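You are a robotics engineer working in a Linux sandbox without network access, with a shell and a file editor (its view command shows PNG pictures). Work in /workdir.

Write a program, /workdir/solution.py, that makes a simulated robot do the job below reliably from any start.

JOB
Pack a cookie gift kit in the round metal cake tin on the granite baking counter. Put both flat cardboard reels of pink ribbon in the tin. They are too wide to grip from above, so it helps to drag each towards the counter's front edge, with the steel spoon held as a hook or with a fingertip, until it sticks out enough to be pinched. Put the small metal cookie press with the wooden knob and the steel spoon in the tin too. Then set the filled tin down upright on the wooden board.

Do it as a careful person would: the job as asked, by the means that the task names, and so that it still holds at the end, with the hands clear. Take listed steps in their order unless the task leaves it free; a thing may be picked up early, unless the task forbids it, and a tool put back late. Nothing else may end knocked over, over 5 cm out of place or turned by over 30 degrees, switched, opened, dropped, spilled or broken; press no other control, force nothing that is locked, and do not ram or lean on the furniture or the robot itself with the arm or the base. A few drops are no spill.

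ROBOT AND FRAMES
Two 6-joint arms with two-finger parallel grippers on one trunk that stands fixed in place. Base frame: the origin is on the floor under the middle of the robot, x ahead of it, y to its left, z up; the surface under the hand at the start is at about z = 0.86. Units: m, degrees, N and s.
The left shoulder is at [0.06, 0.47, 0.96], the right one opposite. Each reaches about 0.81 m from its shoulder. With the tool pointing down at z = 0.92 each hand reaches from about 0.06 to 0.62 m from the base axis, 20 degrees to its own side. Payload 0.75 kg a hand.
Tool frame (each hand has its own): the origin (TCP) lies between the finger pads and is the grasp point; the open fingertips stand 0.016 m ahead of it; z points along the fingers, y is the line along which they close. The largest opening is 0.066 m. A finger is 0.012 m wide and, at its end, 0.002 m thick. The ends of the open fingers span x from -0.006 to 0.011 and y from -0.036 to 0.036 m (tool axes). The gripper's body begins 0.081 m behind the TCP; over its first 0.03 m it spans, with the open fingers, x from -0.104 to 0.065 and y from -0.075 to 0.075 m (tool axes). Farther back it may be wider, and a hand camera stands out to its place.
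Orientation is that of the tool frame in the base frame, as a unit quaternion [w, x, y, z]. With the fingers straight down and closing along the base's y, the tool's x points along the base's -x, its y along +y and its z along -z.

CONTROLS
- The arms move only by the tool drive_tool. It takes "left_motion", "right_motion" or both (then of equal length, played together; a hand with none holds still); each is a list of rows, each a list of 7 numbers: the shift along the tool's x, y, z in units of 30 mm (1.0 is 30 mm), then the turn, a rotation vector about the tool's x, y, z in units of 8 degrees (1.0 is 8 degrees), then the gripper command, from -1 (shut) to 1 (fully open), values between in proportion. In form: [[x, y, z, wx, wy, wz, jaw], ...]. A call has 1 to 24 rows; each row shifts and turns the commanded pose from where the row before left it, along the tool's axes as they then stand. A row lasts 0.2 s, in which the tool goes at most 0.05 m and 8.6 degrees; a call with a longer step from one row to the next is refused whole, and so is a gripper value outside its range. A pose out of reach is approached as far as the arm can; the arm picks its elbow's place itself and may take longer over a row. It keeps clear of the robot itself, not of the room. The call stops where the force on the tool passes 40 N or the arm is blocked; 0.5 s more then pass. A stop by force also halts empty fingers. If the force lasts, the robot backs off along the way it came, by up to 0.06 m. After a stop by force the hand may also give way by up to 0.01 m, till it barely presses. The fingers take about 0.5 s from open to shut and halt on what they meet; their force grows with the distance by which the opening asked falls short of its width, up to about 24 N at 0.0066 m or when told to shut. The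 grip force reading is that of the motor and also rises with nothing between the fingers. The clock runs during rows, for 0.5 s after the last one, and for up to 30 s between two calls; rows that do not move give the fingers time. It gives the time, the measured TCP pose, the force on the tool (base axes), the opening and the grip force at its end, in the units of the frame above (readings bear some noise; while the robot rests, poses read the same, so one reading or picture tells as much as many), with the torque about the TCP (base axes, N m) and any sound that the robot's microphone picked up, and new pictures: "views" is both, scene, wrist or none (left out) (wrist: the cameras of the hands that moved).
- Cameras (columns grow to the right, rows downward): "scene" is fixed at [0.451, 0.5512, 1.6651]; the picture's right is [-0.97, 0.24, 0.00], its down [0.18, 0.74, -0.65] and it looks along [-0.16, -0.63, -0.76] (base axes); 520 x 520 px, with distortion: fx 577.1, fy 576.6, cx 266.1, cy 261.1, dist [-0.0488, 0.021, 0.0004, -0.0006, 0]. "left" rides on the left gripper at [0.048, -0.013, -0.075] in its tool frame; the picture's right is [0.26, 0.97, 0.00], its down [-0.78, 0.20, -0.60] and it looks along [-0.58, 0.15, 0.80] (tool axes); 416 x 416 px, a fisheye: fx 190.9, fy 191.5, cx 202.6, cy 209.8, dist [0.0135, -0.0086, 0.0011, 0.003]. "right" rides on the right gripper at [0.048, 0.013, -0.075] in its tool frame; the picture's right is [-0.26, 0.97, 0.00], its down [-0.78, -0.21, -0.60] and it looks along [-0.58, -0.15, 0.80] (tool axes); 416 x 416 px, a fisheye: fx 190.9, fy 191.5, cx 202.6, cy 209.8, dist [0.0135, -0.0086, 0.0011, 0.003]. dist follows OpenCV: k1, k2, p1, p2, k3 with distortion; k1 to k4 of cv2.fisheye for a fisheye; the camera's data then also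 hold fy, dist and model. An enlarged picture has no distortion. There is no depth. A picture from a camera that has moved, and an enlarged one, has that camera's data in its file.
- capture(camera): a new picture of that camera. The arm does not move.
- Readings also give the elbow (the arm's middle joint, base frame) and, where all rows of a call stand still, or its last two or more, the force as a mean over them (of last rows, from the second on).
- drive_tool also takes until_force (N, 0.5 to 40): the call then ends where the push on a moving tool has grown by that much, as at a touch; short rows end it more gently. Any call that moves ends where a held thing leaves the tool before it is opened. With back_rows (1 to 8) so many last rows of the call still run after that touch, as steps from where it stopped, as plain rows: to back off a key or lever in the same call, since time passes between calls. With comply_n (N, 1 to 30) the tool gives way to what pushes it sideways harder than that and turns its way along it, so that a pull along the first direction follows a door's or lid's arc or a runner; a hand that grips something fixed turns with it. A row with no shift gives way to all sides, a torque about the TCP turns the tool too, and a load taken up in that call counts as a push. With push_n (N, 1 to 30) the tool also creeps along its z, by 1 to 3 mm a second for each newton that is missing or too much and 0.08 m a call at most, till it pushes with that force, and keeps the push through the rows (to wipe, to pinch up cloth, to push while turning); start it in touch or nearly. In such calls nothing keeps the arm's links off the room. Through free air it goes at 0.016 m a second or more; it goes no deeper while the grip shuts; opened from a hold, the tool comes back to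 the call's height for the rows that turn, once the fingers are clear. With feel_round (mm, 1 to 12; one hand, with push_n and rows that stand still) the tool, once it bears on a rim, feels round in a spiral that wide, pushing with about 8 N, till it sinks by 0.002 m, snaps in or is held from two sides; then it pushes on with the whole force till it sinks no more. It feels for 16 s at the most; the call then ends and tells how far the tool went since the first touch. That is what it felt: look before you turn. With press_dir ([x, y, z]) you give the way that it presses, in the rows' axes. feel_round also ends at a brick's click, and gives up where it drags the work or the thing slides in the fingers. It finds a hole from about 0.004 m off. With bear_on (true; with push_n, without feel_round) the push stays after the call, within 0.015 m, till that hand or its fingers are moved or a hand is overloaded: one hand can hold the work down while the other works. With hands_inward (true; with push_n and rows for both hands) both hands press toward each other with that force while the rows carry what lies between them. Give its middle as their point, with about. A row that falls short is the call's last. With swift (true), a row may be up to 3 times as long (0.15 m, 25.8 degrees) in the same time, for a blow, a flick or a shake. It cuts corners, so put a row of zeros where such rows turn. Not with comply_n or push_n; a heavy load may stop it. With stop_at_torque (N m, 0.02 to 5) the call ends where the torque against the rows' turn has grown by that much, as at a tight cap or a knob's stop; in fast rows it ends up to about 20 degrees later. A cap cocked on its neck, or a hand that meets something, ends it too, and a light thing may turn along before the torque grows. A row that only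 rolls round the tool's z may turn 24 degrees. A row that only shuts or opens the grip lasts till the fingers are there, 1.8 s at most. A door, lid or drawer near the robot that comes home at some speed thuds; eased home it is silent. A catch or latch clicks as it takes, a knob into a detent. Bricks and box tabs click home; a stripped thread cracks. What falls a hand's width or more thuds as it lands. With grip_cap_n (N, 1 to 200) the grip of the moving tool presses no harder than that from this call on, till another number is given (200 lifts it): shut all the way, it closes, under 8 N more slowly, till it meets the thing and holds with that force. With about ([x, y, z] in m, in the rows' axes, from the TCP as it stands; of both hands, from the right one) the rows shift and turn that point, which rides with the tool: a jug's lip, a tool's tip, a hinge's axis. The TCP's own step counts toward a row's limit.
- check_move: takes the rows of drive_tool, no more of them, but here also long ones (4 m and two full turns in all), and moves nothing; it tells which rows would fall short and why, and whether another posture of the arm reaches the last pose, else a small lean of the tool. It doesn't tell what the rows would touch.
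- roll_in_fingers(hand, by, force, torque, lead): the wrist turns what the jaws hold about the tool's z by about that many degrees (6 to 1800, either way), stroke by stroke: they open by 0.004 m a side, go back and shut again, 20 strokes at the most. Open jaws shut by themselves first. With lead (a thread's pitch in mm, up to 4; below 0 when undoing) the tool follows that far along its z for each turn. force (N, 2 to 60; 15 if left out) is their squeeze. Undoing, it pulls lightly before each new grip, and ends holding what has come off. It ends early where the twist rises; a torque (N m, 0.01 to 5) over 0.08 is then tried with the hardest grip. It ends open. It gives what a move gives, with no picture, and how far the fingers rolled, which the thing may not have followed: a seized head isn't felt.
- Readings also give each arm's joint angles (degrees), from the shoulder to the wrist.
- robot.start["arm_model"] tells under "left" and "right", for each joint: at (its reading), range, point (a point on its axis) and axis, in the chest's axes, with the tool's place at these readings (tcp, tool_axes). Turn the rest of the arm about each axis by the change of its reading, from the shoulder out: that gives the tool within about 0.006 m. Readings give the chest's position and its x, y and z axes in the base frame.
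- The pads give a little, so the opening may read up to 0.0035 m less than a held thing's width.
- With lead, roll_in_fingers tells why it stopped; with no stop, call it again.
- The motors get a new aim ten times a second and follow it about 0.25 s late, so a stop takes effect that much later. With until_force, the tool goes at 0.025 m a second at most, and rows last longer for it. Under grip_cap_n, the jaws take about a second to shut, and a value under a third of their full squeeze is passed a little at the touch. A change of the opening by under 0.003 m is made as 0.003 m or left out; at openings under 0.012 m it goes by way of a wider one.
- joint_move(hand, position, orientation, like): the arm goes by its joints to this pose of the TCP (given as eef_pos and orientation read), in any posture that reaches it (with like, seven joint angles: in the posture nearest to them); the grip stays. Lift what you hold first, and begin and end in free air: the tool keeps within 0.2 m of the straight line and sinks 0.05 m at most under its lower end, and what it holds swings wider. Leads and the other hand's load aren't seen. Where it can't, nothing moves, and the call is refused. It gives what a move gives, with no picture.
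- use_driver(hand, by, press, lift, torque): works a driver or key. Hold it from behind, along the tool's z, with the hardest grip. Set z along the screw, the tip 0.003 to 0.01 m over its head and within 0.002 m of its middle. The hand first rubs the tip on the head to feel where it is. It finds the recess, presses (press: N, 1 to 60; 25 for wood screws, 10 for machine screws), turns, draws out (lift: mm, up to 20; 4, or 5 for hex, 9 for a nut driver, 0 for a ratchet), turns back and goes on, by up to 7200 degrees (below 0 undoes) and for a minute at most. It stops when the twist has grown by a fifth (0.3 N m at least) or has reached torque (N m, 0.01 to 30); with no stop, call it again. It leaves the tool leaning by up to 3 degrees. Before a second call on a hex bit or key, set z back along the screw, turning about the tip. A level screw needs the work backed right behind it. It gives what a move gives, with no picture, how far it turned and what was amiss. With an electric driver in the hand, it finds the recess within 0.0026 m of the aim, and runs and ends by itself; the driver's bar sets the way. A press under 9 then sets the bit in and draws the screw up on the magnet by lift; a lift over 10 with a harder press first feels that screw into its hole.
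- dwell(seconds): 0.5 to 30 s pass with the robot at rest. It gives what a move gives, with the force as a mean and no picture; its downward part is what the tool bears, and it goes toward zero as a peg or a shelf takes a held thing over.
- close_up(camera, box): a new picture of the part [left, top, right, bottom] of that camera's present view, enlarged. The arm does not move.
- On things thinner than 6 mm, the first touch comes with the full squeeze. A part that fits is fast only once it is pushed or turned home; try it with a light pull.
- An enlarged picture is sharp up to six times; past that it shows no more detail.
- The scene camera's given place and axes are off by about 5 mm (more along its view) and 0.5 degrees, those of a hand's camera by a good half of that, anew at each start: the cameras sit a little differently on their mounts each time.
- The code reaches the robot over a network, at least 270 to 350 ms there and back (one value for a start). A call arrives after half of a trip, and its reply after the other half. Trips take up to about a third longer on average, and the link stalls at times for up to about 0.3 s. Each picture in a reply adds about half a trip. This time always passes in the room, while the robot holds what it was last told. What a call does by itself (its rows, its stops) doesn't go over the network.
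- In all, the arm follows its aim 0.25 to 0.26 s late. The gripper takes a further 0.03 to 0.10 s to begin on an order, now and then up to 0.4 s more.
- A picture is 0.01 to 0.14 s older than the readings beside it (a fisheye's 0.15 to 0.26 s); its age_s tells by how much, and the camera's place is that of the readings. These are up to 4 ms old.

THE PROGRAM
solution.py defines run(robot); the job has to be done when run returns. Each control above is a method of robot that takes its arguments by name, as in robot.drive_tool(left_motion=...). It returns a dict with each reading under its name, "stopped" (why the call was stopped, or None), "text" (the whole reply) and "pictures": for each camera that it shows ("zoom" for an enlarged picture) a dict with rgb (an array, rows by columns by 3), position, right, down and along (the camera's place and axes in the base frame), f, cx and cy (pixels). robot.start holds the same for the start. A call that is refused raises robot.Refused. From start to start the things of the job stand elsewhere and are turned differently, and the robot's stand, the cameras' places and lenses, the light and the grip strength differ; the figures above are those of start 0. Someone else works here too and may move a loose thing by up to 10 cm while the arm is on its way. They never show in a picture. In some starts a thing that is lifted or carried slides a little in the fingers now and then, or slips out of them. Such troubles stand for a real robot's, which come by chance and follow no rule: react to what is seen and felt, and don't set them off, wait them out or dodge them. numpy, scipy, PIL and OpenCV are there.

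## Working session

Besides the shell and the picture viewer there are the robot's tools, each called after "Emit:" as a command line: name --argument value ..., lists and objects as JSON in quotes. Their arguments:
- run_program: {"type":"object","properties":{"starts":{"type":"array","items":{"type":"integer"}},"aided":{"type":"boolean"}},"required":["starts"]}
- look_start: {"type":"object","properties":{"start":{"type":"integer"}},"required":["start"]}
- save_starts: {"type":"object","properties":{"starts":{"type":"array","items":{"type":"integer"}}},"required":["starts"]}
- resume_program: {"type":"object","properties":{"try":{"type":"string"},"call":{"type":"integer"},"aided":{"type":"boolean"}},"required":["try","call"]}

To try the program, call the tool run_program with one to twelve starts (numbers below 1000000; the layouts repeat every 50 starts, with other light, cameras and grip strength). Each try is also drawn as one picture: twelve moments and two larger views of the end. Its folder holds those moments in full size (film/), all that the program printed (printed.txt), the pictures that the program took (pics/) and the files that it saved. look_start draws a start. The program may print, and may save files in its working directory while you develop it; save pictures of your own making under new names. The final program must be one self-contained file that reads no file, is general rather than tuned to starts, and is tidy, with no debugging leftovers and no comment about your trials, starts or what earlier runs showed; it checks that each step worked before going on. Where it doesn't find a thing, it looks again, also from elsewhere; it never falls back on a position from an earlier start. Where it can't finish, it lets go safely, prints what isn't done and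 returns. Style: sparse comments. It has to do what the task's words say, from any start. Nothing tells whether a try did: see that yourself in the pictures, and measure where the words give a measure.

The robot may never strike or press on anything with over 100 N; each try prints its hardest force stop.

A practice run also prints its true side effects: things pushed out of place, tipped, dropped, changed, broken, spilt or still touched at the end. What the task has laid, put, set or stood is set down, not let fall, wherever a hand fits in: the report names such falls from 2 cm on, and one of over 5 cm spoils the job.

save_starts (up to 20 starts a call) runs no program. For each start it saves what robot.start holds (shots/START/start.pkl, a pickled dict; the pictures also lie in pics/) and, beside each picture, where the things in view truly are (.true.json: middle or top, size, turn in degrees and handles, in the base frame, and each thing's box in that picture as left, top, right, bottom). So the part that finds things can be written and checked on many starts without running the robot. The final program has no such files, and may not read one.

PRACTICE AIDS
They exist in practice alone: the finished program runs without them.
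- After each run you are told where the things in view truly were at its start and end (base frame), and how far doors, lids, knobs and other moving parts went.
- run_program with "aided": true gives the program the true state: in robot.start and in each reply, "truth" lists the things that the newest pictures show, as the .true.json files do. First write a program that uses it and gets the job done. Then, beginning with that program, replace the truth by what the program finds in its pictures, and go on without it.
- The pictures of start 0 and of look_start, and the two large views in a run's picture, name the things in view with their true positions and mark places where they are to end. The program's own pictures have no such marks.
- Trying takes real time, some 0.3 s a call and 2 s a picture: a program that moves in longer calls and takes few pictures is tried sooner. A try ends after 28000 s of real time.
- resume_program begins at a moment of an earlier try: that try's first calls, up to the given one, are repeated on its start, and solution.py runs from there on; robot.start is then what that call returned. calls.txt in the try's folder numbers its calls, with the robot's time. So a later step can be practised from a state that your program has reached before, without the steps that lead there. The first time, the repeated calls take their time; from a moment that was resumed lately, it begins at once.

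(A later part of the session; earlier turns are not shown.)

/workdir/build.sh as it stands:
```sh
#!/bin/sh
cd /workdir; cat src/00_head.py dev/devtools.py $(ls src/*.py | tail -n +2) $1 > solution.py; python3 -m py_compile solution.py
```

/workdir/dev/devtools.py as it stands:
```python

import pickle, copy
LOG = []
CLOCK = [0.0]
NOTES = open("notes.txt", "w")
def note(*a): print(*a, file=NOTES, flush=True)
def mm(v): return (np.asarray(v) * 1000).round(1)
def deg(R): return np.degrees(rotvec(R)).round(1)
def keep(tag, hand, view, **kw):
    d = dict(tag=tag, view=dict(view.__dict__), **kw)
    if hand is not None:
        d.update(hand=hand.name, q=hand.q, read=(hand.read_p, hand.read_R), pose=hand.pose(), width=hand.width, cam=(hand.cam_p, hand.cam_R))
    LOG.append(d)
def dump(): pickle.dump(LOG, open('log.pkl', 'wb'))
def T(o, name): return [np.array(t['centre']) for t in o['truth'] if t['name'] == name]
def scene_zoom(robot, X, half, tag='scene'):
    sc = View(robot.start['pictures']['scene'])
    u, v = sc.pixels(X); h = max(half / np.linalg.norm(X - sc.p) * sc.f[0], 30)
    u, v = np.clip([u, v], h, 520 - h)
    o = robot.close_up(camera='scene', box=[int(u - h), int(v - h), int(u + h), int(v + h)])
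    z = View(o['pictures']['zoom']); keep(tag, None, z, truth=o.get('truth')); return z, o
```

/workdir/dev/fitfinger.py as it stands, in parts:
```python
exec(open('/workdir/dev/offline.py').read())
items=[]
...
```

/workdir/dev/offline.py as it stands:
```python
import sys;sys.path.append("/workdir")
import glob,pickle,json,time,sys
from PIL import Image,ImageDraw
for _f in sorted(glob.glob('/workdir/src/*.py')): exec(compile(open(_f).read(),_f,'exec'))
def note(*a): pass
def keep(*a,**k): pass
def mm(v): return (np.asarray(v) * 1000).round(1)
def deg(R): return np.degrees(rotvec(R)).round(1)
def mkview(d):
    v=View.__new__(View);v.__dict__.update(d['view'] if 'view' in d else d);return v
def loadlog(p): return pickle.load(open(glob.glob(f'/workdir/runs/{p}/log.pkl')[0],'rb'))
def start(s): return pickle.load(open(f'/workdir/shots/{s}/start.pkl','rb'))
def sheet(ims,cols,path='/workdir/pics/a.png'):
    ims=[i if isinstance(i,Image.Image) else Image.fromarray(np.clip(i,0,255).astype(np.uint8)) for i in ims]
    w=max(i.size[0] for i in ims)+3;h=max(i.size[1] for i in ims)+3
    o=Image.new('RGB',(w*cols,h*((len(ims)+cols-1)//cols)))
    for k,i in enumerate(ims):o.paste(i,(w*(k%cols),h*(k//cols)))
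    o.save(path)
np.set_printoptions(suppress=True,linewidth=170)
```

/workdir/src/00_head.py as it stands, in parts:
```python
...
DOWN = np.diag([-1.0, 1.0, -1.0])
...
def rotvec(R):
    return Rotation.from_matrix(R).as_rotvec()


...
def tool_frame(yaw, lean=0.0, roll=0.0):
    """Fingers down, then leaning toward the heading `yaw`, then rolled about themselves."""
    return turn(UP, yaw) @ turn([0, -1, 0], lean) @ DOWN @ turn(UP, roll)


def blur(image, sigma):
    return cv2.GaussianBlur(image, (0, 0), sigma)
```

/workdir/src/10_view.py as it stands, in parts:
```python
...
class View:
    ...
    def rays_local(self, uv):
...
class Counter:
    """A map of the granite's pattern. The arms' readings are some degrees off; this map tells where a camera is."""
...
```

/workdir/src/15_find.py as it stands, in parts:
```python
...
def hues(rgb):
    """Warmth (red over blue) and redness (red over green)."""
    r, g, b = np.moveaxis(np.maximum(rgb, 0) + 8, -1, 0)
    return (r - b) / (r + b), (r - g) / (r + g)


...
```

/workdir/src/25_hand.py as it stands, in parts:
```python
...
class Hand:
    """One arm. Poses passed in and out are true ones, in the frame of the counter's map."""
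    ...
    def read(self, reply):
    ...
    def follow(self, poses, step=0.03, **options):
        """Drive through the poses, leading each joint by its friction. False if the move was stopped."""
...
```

```bash
cd /workdir && cut -c1-210 runs/007_start0/notes.txt | sed 's/array//g; s/  */ /g' | awk 'NR>14' | head -80
```

```text
left move [0.42 0.06 1.06] err [-1.6 -0.3 -1.6] [0.1 0.5 0.4] F [-14. 17.5 -7.7] w 0.066 0.1
left look 4 125 pos [0.4176 0.0568 1.0598] surprise [-2. -2. 0.9] [-0.2 0.1 0.2] hidden [-1. 0.8 -0.2] [0.1 3.4 1.4]
left move [0.33 0.07 1.08] err [ 2.5 -1.2 -2. ] [0.1 0.1 0. ] F [ 0.2 0.6 -9.1] w 0.066 0.0
left look 5 132 pos [0.3323 0.0694 1.0791] surprise [ 0.7 0.8 -0.2] [-0.3 -0. -0. ] hidden [-0.6 2. 2.7] [0.3 3.2 0.9]
left camera [ 47.5 -14.1 -70.9] 1.1991017
left move [0.1 0.27 1.12] err [2.5 3.4 1.5] [-1. -0.5 0.1] F [ 3.3 -10. 6.7] w 0.066 0.0
edge (np.float32(1.6990095), poly1d([0.006, 0.266]))
survey [0.006 0.266] [('tin', ([ 0.5112, -0.1789]), 0.15, 0), ('board', ([0.495, 0.152]), 1.55, 0), ('press', ([0.435 , 0.0131]), np.float64(0.2), 0), ('spoon', ([0.3353, 0.0639]), 1.93, 179
slide -0.12851456153846152 [[ 0.3285 -0.163 ]
 [ 0.277 -0.163 ]]
right move [ 0.3415 -0.163 0.958 ] err [-0.9 -1.3 0.6] [ 0.1 -0.1 0.1] F [-10.4 -10.6 -1.1] w 0.066 0.1
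right look 7 162 pos [ 0.3411 -0.1648 0.9572] surprise [-1.1 -1.1 -0.8] [ 0.1 -0. 0.3] hidden [-6.3 -3.2 2.4] [ 0.7 -1.7 -0.6]
sight <function Job.slide.<locals>.find at 0x7f23ec2d44a0> [(([ 0.3287, -0.1648]), np.float64(0.63))] was [ 0.3285 -0.163 ]
right jaws 0 w 0.0 18.9 pos [ 0.3428 -0.1639 0.957 ] F [-10.4 -11.7 -3.4]
right move [ 0.3417 -0.1648 0.906 ] err [ 2.8 0.1 -1. ] [-0.1 0. -0.1] F [1.5 0.4 6.3] w 0.0 19.0
right move [ 0.3417 -0.1648 0.906 ] err [-0. 0.4 -2.8] [-0.2 0.2 -0.1] F [14.1 12.4 -1.6] w 0.0 19.3
right move [ 0.3417 -0.1648 0.906 ] err [-1. 0.4 0.5] [ 0.1 -0.2 0.1] F [10.8 10.1 -2.5] w 0.0 19.3
right move [ 0.3417 -0.1648 0.893 ] err [-1.4 -0.4 7.3] [ 0.2 -0.1 0.4] F [-4. -1.9 11.2] w 0.0 18.5
right move [ 0.29 -0.163 0.893] err [ 1.9 -0.7 7.2] [ 0.4 -0.4 -0.1] F [11.8 10.3 2.4] w 0.0 18.8
right move [ 0.2919 -0.1637 0.9602] err [-1. 0.9 1.8] [0. 0.1 0.2] F [ 1.2 1. -9.3] w 0.0 18.8
right jaws 0.066 w 0.0656 0.0 pos [ 0.2911 -0.1625 0.9626] F [-1.8 -2. -2.2]
right look 8 114 pos [ 0.2914 -0.1622 0.9629] surprise [0.2 0.3 0.3] [-0. -0. -0.] hidden [-6.3 -2.2 2.8] [ 0.8 -1.7 -0.6]
sight <function Job.slide.<locals>.find at 0x7f23ec2d44a0> [(([ 0.2798, -0.1636]), np.float64(0.55))] was [ 0.2791 -0.1635]
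overhang 0.021180674999999982
right move [ 0.2046 -0.1606 0.9425] err [ 1.3 -1.7 3.7] [ 0.6 0. -0.2] F [2. 1.4 4. ] w 0.0656 0.0
right look 9 161 pos [ 0.2036 -0.1616 0.9464] surprise [-2.3 0.9 0.3] [0.3 0.6 0.2] hidden [-16. 2.4 1.4] [1.7 1. 1.5]
sight <function find_reels at 0x7f23ec2c93a0> [(([ 0.279 , -0.1644]), np.float64(0.22))] was [ 0.2798 -0.1636]
right jaws 0.056 w 0.0556 0.1 pos [ 0.2039 -0.1612 0.9466] F [ 2. -1.3 4.7]
right move [ 0.2186 -0.1614 0.8867] err [0. 0.4 1.9] [-0.5 -0.4 0. ] F [-2.6 3. 6.1] w 0.0556 0.0
right move [ 0.2186 -0.1614 0.8867] err [ 0.1 -0.4 -1.7] [-0.1 -0. 0.1] F [-1.7 3.5 4. ] w 0.0556 0.0
right move [ 0.2186 -0.1614 0.8867] err [-0. -0.4 -0.5] [ 0.1 0.3 -0.1] F [ 0.4 1.6 -9.6] w 0.0556 0.1
right move [ 0.251 -0.1614 0.8736] err [-10.8 0.5 5.7] [ 0.3 0.1 -0.2] F [-2.7 -7.8 7.2] w 0.0556 0.0
right move [ 0.251 -0.1614 0.8736] err [-10.7 0.7 5.6] [ 0.5 0.1 -0.2] F [-1.8 -7.5 5.8] w 0.0556 0.0
right move [ 0.251 -0.1614 0.8736] err [-10.7 0.9 5.5] [ 0.5 0.1 -0.2] F [-2.2 -6.6 6.5] w 0.0556 0.1
right move [ 0.251 -0.1614 0.8736] err [-10.6 1.1 5.5] [ 0.5 0.1 -0.2] F [-1.6 -6. 6.2] w 0.0556 0.0
right look 10 23 pos [ 0.2404 -0.1607 0.8764] surprise [-0. -0.5 -2.6] [ 0.5 -3.1 1.2] hidden [-16.1 0.9 -3. ] [ 2. -1.7 2.7]
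right jaws 0 w 0.0241 23.7 pos [ 0.2406 -0.1603 0.8765] F [-0.5 -9.3 6.1]
right look 11 36 pos [ 0.2417 -0.1614 0.878 ] surprise [ 1.1 -1.3 1.4] [0.2 2.7 1. ] hidden [-15. -0.4 -1.6] [2.2 1. 3.6]
right move [ 0.251 -0.1614 0.9636] err [-10.2 5.5 -0.1] [-0.2 -1.4 0.3] F [ 0.1 0.5 -10. ] w 0.0226 20.4
right look 12 200 pos [ 0.2391 -0.1539 0.966 ] surprise [-1.6 1.8 2. ] [-0.6 0.5 -2. ] hidden [-15.7 2. 2.8] [1.8 0.9 1.7]
lay (0.015, (([0.01299038, 0.0075 ]), -30, 10))
right move [ 0.5349 -0.1742 1.0128] err [ 6.7 -41.7 -12.2] [-2.1 -2.6 -5.1] F [-17. -12.4 -5.8] w 0.0219 23.7
right look 13 124 pos [ 0.5423 -0.2184 0.9987] surprise [-0.3 -2.6 -2.4] [ 0.1 -0.3 -0.1] hidden [-7.3 -4.1 2.9] [ 0.6 -1.9 -0.1]
sight <function find_tin at 0x7f23ec2c94e0> [] was [ 0.5112 -0.1789]
right move [ 0.5349 -0.1742 0.9978] err [-15.2 -12.8 1.1] [-1.1 1.3 -0.2] F [-18.7 -17.2 -7. ] w 0.0218 23.6
right move [ 0.5349 -0.1742 0.9978] err [-17.6 -13. -0.2] [-1.6 2.2 -0.1] F [-16.5 -15. -6.2] w 0.0218 23.8
right move [ 0.5349 -0.1742 0.9978] err [-17. -14.9 -1.2] [-2.3 2.3 0.2] F [-16. -13.4 -4.6] w 0.0218 23.5
right move [ 0.5349 -0.1742 0.9978] err [-15.4 -15.5 0.3] [-1.8 1.9 -0.1] F [-18.5 -15. -4.8] w 0.0218 24.1
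right move [ 0.5349 -0.1742 0.9398] err [-16.4 -13.7 2.3] [-1.5 2. -0.2] F [2.1 1.5 5.3] w 0.0218 23.5
right move [ 0.5349 -0.1742 0.9398] err [-14.2 -12. 1.9] [-1.3 1. -0.3] F [-15.1 -11.8 -0.9] w 0.0218 23.7
right move [ 0.5349 -0.1742 0.9398] err [-14.5 -12.5 0.1] [-1.5 1.5 0.3] F [-15.3 -12.6 -2.4] w 0.0218 23.5
right move [ 0.5349 -0.1742 0.9398] err [-14.6 -14.6 0.9] [-1.3 2. -0.2] F [-16.3 -13.6 -2.5] w 0.0218 24.0
right move [ 0.5349 -0.1742 0.9278] err [-13.9 -14. 4.3] [-1.6 1.2 -0.2] F [-15.9 -13.6 0.3] w 0.0219 24.1
right look 14 85 pos [ 0.5222 -0.1844 0.9345] surprise [0.7 3.5 2.5] [-0.1 0.6 -0.3] hidden [-7.1 -0. 4.8] [ 0.7 -1.1 -0.3]
right jaws 0.066 w 0.066 0.0 pos [ 0.5224 -0.184 0.9343] F [-1.3 -1. -0.4]
right move [ 0.5167 -0.1637 0.9015] err [-13.6 -12.3 1.6] [-0.4 0.5 0.9] F [-19.2 -13.5 -2.4] w 0.066 0.0
right move [ 0.5167 -0.1637 0.9715] err [-14.7 -13.4 -12.3] [-1. 1.9 0.6] F [-7.8 -6.9 -7.2] w 0.066 0.1
right move [ 0.4911 -0.1517 1.0062] err [-14.2 -14.6 -0.8] [0.1 0.4 0.5] F [-20.3 -13.6 -8.9] w 0.066 0.1
right look 15 119 pos [ 0.4772 -0.168 1.0063] surprise [ 0.2 -1.8 -0.3] [-0.3 -0.7 0.7] hidden [-6.5 -4.5 2.3] [-0.4 -1.6 -0.9]
sight <function Job.lay.<locals>.<lambda> at 0x7f23ec2d44a0> [(([ 0.5252, -0.1978]), np.float64(0.51))] was [ 0.5241 -0.1714]
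right move [ 0.5252 -0.1948 0.96 ] err [-30.3 -18.2 2.3] [-1.9 3.7 0.4] F [-12.5 -6.5 -0.7] w 0.066 0.0
right look 16 143 pos [ 0.4948 -0.2149 0.9612] surprise [-0.7 -1.5 -1. ] [ 0.8 0.1 -0.1] hidden [-6.5 -6.7 0.8] [ 0. -1.5 -0.9]
sight <function Job.slide.<locals>.find at 0x7f23ec147380> [(([ 0.5239, -0.1999]), np.float64(0.41))] was [ 0.5252 -0.1978]
right jaws 0 w 0.0 17.2 pos [ 0.4961 -0.2148 0.9599] F [-21.9 -12.3 -6.4]
right move [ 0.5239 -0.1969 0.908 ] err [-27.9 -15.9 3.7] [-2.1 3.2 0.1] F [-5.8 -3.5 3.9] w 0.0 17.9
right move [ 0.5239 -0.1969 0.908 ] err [-28.7 -16.6 0.1] [-2. 3.5 -0.3] F [-18.5 -10.3 -0.4] w 0.0 17.0
right move [ 0.5239 -0.1969 0.908 ] err [-29.5 -19.1 0.1] [-2.4 3.9 -0.2] F [-18.3 -9.5 -1.6] w 0.0 17.8
right move [ 0.5239 -0.1969 0.908 ] err [-28.3 -19.3 -2.2] [-2.3 3.6 0.2] F [-16.9 -9.4 -1.5] w 0.0 16.9
right move [ 0.5239 -0.1969 0.895 ] err [-30.2 -18.3 1.5] [-1.8 3.7 -0.2] F [-18.4 -10.9 0. ] w 0.0 16.9
right move [ 0.54 -0.2156 0.895 ] err [-31.7 -16. -0.7] [-1.9 3.7 -0.3] F [-20.7 -9.9 -1. ] w 0.0 17.8
right move [ 0.5082 -0.2315 0.9543] err [-25.8 -17.7 -2.1] [-2.1 4.1 -0.1] F [ 1.8 1.3 -7.9] w 0.0 16.8
right jaws 0.066 w 0.066 0.1 pos [ 0.4827 -0.2498 0.953 ] F [1.5 1.1 1.4]
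right look 17 115 pos [ 0.4823 -0.2498 0.9529] surprise [-0.4 -0. -0. ] [0.1 0.1 0.1] hidden [-6.2 -7. 1. ] [ 0. -1.5 -0.6]
sight <function Job.slide.<locals>.find at 0x7f23ec147380> [(([ 0.5302, -0.199 ]), np.float64(0.31))] was [ 0.5072 -0.2351]
slide -0.10957840909090899 [[ 0.3482 -0.0324]
 [ 0.2778 -0.0324]]
right move [ 0.3612 -0.0324 0.958 ] err [-21.6 -12.9 6.2] [-3.5 1.6 -0. ] F [-15.4 -21.4 -6.9] w 0.066 0.1
right look 18 170 pos [ 0.3429 -0.0415 0.966 ] surprise [3.3 3.3 1.4] [-0.1 -0.3 -0. ] hidden [-6.7 -1.4 2.1] [ 0.9 -1.8 -0.8]
sight <function Job.slide.<locals>.find at 0x7f2401d03c40> [(([ 0.3476, -0.0319]), np.float64(0.5))] was [ 0.3482 -0.0324]
right jaws 0 w 0.0 18.8 pos [ 0.3434 -0.041 0.9645] F [-0.4 -2.2 1.9]
```

View /workdir/runs/007_start0/film.png

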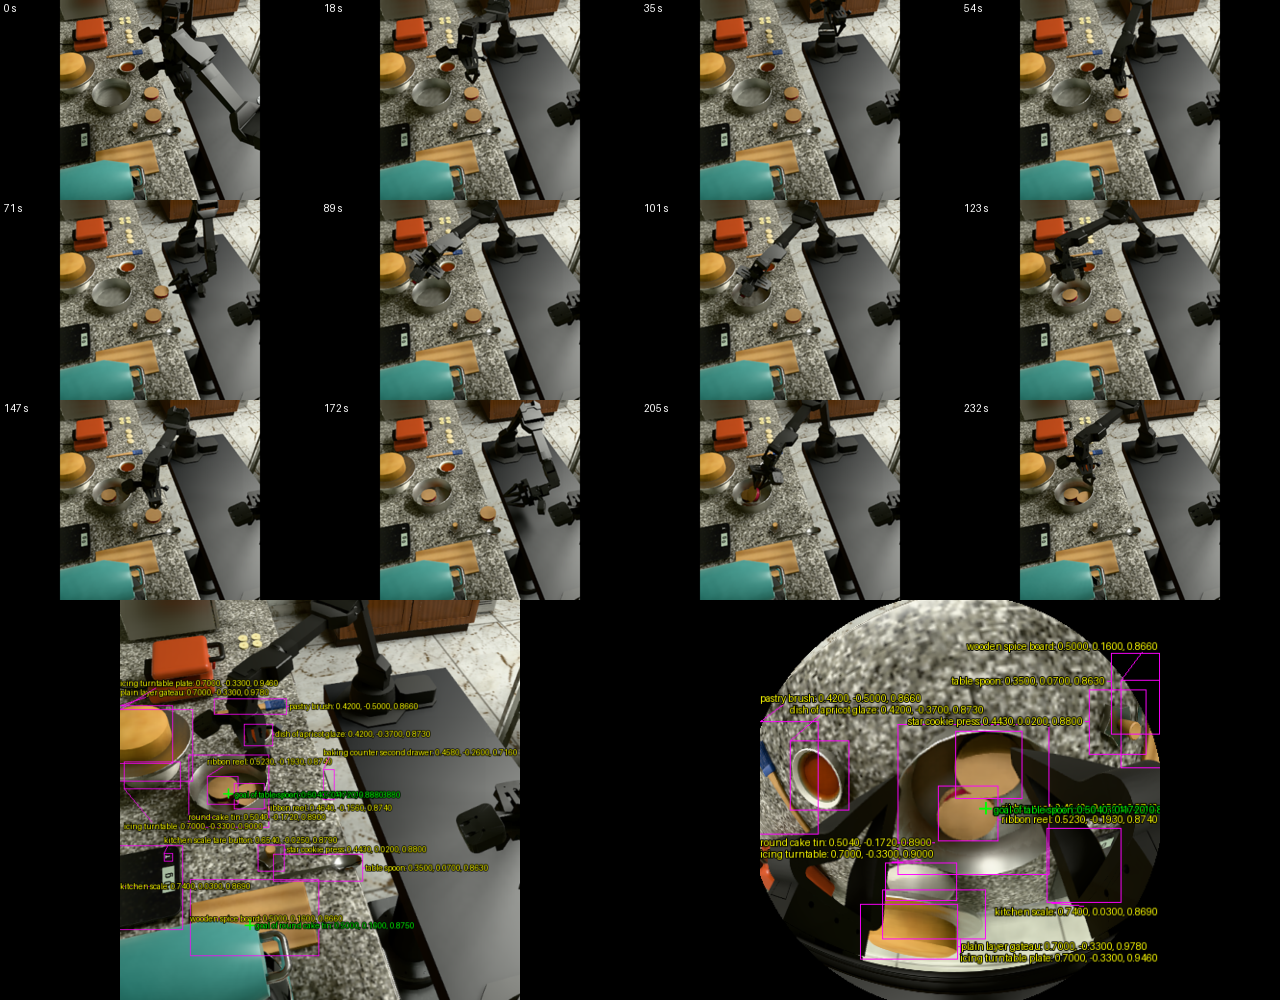

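```bash
cd /workdir && grep -n "" runs/007_start0/calls.txt | sed -n '38,46p' | cut -c1-400; cat > dev/e6.py <<'E'

def run(robot):
    C=Counter();h=Hand(robot,'right',C);L=Hand(robot,'left',C)
    L.follow([(np.array([0.1,0.27,1.12]),DOWN)],0.04)
    R=tool_frame(0,68,-90)
    h.follow([(np.array([0.15,-0.16,0.96]),R)],0.04)
    def rows_to(p,R):
        return [[*(h.aim_R.T@(p-h.aim_p)/0.03),*(np.degrees(rotvec(h.aim_R.T@R))/8),1.0]]
    o=robot.check_move(right_motion=[[float(v) for v in r] for r in rows_to(np.array([0.2,-0.16,0.85]),R)]); note(o)
    for lean in (75,68,62,55):
      for yaw in (0,-25):
        res=[]
        for x in (0.19,0.21,0.24,0.26):
            R=tool_frame(yaw,lean,-90)
            lo,hi=0.80,0.93
            for _ in range(6):
                z=(lo+hi)/2
                o=robot.check_move(right_motion=[[float(v) for v in r] for r in rows_to(np.array([x,-0.16,z]),R)])
                if 'short' in o['text'] and 'No row' not in o['text'] and 'no row' not in o['text']: lo=z
                else: hi=z
                last=o['text']
            res.append(round(hi,3))
        note(lean,yaw,res,last[:200])
E
./build.sh dev/e6.py
```

```text
38:38 72.6 s drive_tool
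39:39 73.7 s drive_tool
40:40 74.8 s drive_tool
41:41 75.9 s drive_tool
42:42 77.1 s drive_tool
43:43 79.7 s drive_tool
44:44 80.9 s drive_tool
45:45 83.7 s drive_tool
46:46 85.0 s drive_tool
```

Emit:
run_program --starts '[0]' --aided true

```text
start 0: the program ran to its end; ended at 77 s after 195 calls; force stops 0; side effects: none; picture: runs/008_start0/film.png
truly, at the start (base frame, m): ribbon reel middle [0.353, -0.025, 0.871], turned 112.0 degrees; round cake tin middle [0.516, -0.17, 0.89], turned -97.0 degrees; ribbon reel middle [0.334, -0.157, 0.871], turned -60.0 degrees; star cookie press middle [0.443, 0.02, 0.88], turned 90.0 degrees; table spoon middle [0.35, 0.07, 0.863], turned -180.0 degrees; wooden spice board middle [0.5, 0.16, 0.866], turned -180.0 degrees; dish of apricot glaze middle [0.42, -0.37, 0.873], turned 90.0 degrees; stand mixer bowl middle [0.54, 0.331, 0.954], turned -90.0 degrees; stand mixer tilt head middle [0.597, 0.35, 1.15], turned to -0.0 degrees (shut 0.0, open 55.0)
truly, at the end (base frame, m): ribbon reel middle [0.353, -0.025, 0.871], turned 112.0 degrees; round cake tin middle [0.516, -0.17, 0.89], turned -97.0 degrees; ribbon reel middle [0.334, -0.157, 0.871], turned -60.0 degrees; star cookie press middle [0.443, 0.02, 0.88], turned 90.0 degrees; table spoon middle [0.35, 0.07, 0.863], turned -180.0 degrees; wooden spice board middle [0.5, 0.16, 0.866], turned -180.0 degrees; dish of apricot glaze middle [0.42, -0.37, 0.873], turned 90.0 degrees; baking counter second drawer middle [0.458, -0.26, 0.716], slid to 0.0 (shut 0.0, open 0.38); pastry brush middle [0.42, -0.5, 0.866], turned -180.0 degrees
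truly, parts that move: stand mixer tilt head turns from 0 (shut) to 55 (open) degrees: -0 at the start, -0 to -0 on the way, -0 at the end; baking counter second drawer slides from 0 (shut) to 380 (open) mm: 0 at the start, 0 to 0 on the way, 0 at the end
```

```bash
cd /workdir && tail -9 runs/008_start0/notes.txt | cut -c1-900
```

```text
{'stopped': None, 'text': "right hand would fall short: row 1 (row 1: the arm would meet the robot's body; short by 0.027 m and 0.0 degrees; no clear posture reaches the last pose from here)", 'right hand would fall short': "row 1 (row 1: the arm would meet the robot's body; short by 0.027 m and 0.0 degrees; no clear posture reaches the last pose from here)", 'truth': [{'name': 'ribbon reel', 'centre': [0.353, -0.025, 0.871], 'size': [0.072, 0.068, 0.022], 'yaw': 112.0, 'tilt': 0, 'foot_top_z': [0.86, 0.882]}, {'name': 'round cake tin', 'centre': [0.516, -0.17, 0.89], 'size': [0.171, 0.18, 0.06], 'yaw': -97.0, 'tilt': 0, 'foot_top_z': [0.86, 0.92]}, {'name': 'ribbon reel', 'centre': [0.334, -0.157, 0.871], 'size': [0.072, 0.068, 0.022], 'yaw': -60.0, 'tilt': 0, 'foot_top_z': [0.86, 0.882]}, {'name': 'star cookie press', 'centre': [0.443, 0.02, 0.88], 'size': [0.057, 0.054, 0.04], 'yaw': 
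75 0 [0.883, 0.881, 0.883, 0.883] every row is in reach
75 -25 [0.883, 0.883, 0.883, 0.883] every row is in reach
68 0 [0.871, 0.873, 0.873, 0.873] right hand would fall short: row 1 (row 1: the arm would meet the robot's body; short by 0.004 m and 0.0 degrees; no clear posture reaches the last pose from here; it does with the tool turned by [-4.
68 -25 [0.871, 0.871, 0.871, 0.871] every row is in reach
62 0 [0.867, 0.867, 0.863, 0.863] every row is in reach
62 -25 [0.869, 0.867, 0.863, 0.863] every row is in reach
55 0 [0.865, 0.863, 0.857, 0.851] every row is in reach
55 -25 [0.867, 0.863, 0.857, 0.849] right hand would fall short: row 1 (row 1: the arm would meet the robot's body; short by 0.006 m and 1.0 degrees; no clear posture reaches the last pose from here; it does with the tool turned by [-1.
```

```bash
cd /workdir && cat > dev/show.py <<'E'
exec(open('/workdir/dev/offline.py').read())
L=loadlog(sys.argv[1]); ims=[]
for k in map(int,sys.argv[2:]):
    v=mkview(L[k]); im=v.rgb.copy()
    c,_=cv2.findContours(v.usable,cv2.RETR_LIST,cv2.CHAIN_APPROX_NONE); cv2.drawContours(im,c,-1,(0,255,0),1)
    cv2.putText(im,str(k),(3,14),0,0.5,(255,255,0)); ims.append(im)
sheet(ims,min(4,len(ims)))
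E
python3 dev/show.py 007_start0 7 9 10 11 12 13 14 15
```

```text
(no output)
```

View /workdir/pics/a.png

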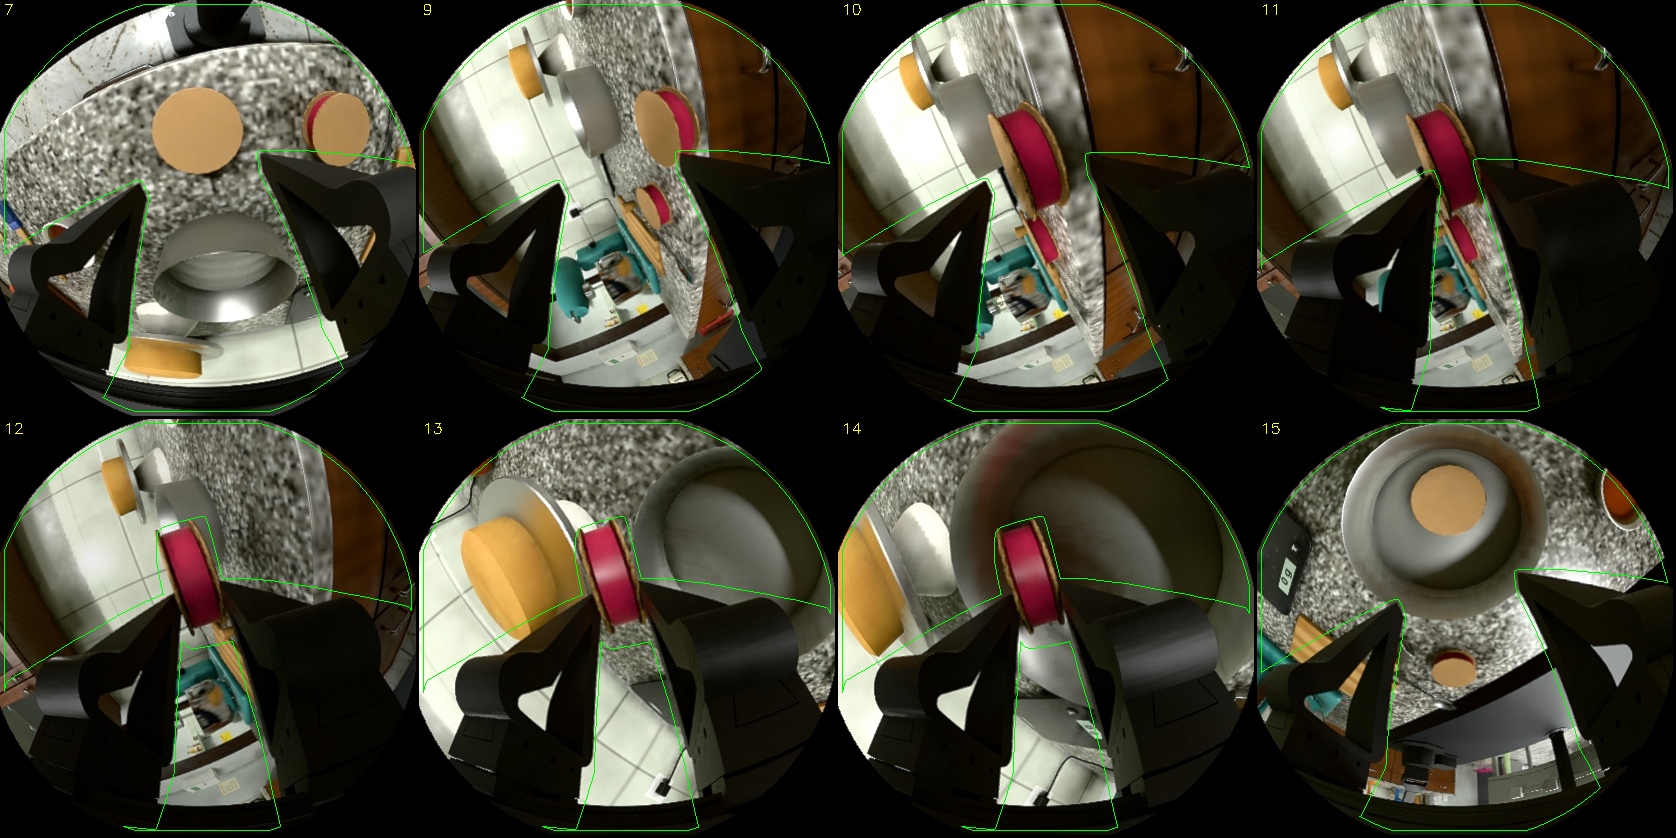

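```bash
cd /workdir && cat > /tmp/t4.py <<'E'
exec(open('/workdir/dev/offline.py').read())
L=loadlog('007_start0')
for k,d in enumerate(L):
    if d['tag']!='look' or not 0.015<d['width']<0.03: continue
    v=mkview(d); cam_p,cam_R=d['cam']
    rgb=blur(v.rgb.astype(np.float32),0.7)*v.balance; w,r=hues(rgb)
    pink=(r>0.25)&(r>0.9*w)&(rgb[...,0]-rgb[...,1]>22)
    n,lab,st,_=cv2.connectedComponentsWithStats(pink.astype(np.uint8))
    i=1+st[1:,4].argmax(); uv=np.argwhere(lab==i)[:,::-1]
    ray=v.rays_local(uv)@cam_R.T
    a=np.degrees(np.arctan2(ray[:,0],ray[:,2])); lo,hi=np.percentile(a,[0.3,99.7])
    dist=0.032/np.sin(np.radians(hi-lo)/2); m=np.radians(hi+lo)/2
    p,R=d['pose']; T=min((np.array(t['centre']) for t in d['truth'] if t['name']=='ribbon reel'),key=lambda c:np.linalg.norm(c-p))+[-0.005,-0.007,0]
    print(k,st[i,4],lo.round(1),hi.round(1),mm(cam_p+dist*np.array([np.sin(m),0,np.cos(m)])),mm(R.T@(T-p)))
E
python3 /tmp/t4.py
```

```text
11 3144 -34.8 -5.1 [ 3.7 13.6 44. ] [ 2.1 -9.4 39.6]
12 3188 -34.1 -5.0 [ 3.5 13.6 46.8] [ 3.7 -5.6 45.1]
13 2921 -33.7 -4.7 [ 4.2 13.6 47.4] [ 2.9 -3.9 41.8]
14 3243 -34.0 -4.5 [ 4.7 13.6 45.7] [ 5.  -4.4 44.6]
22 2974 -34.4 -5.4 [ 2.7 13.6 46.9] [  2. -13.  65.]
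23 3004 -33.9 -5.3 [ 2.8 13.6 48.9] [ 3.5 -5.5 45.7]
24 3046 -34.1 -5.4 [ 2.5 13.6 48.4] [ 2.1 -7.2 45.9]
25 2962 -33.8 -5.6 [ 1.8 13.6 50.7] [ 2.6 -4.5 48.7]
```

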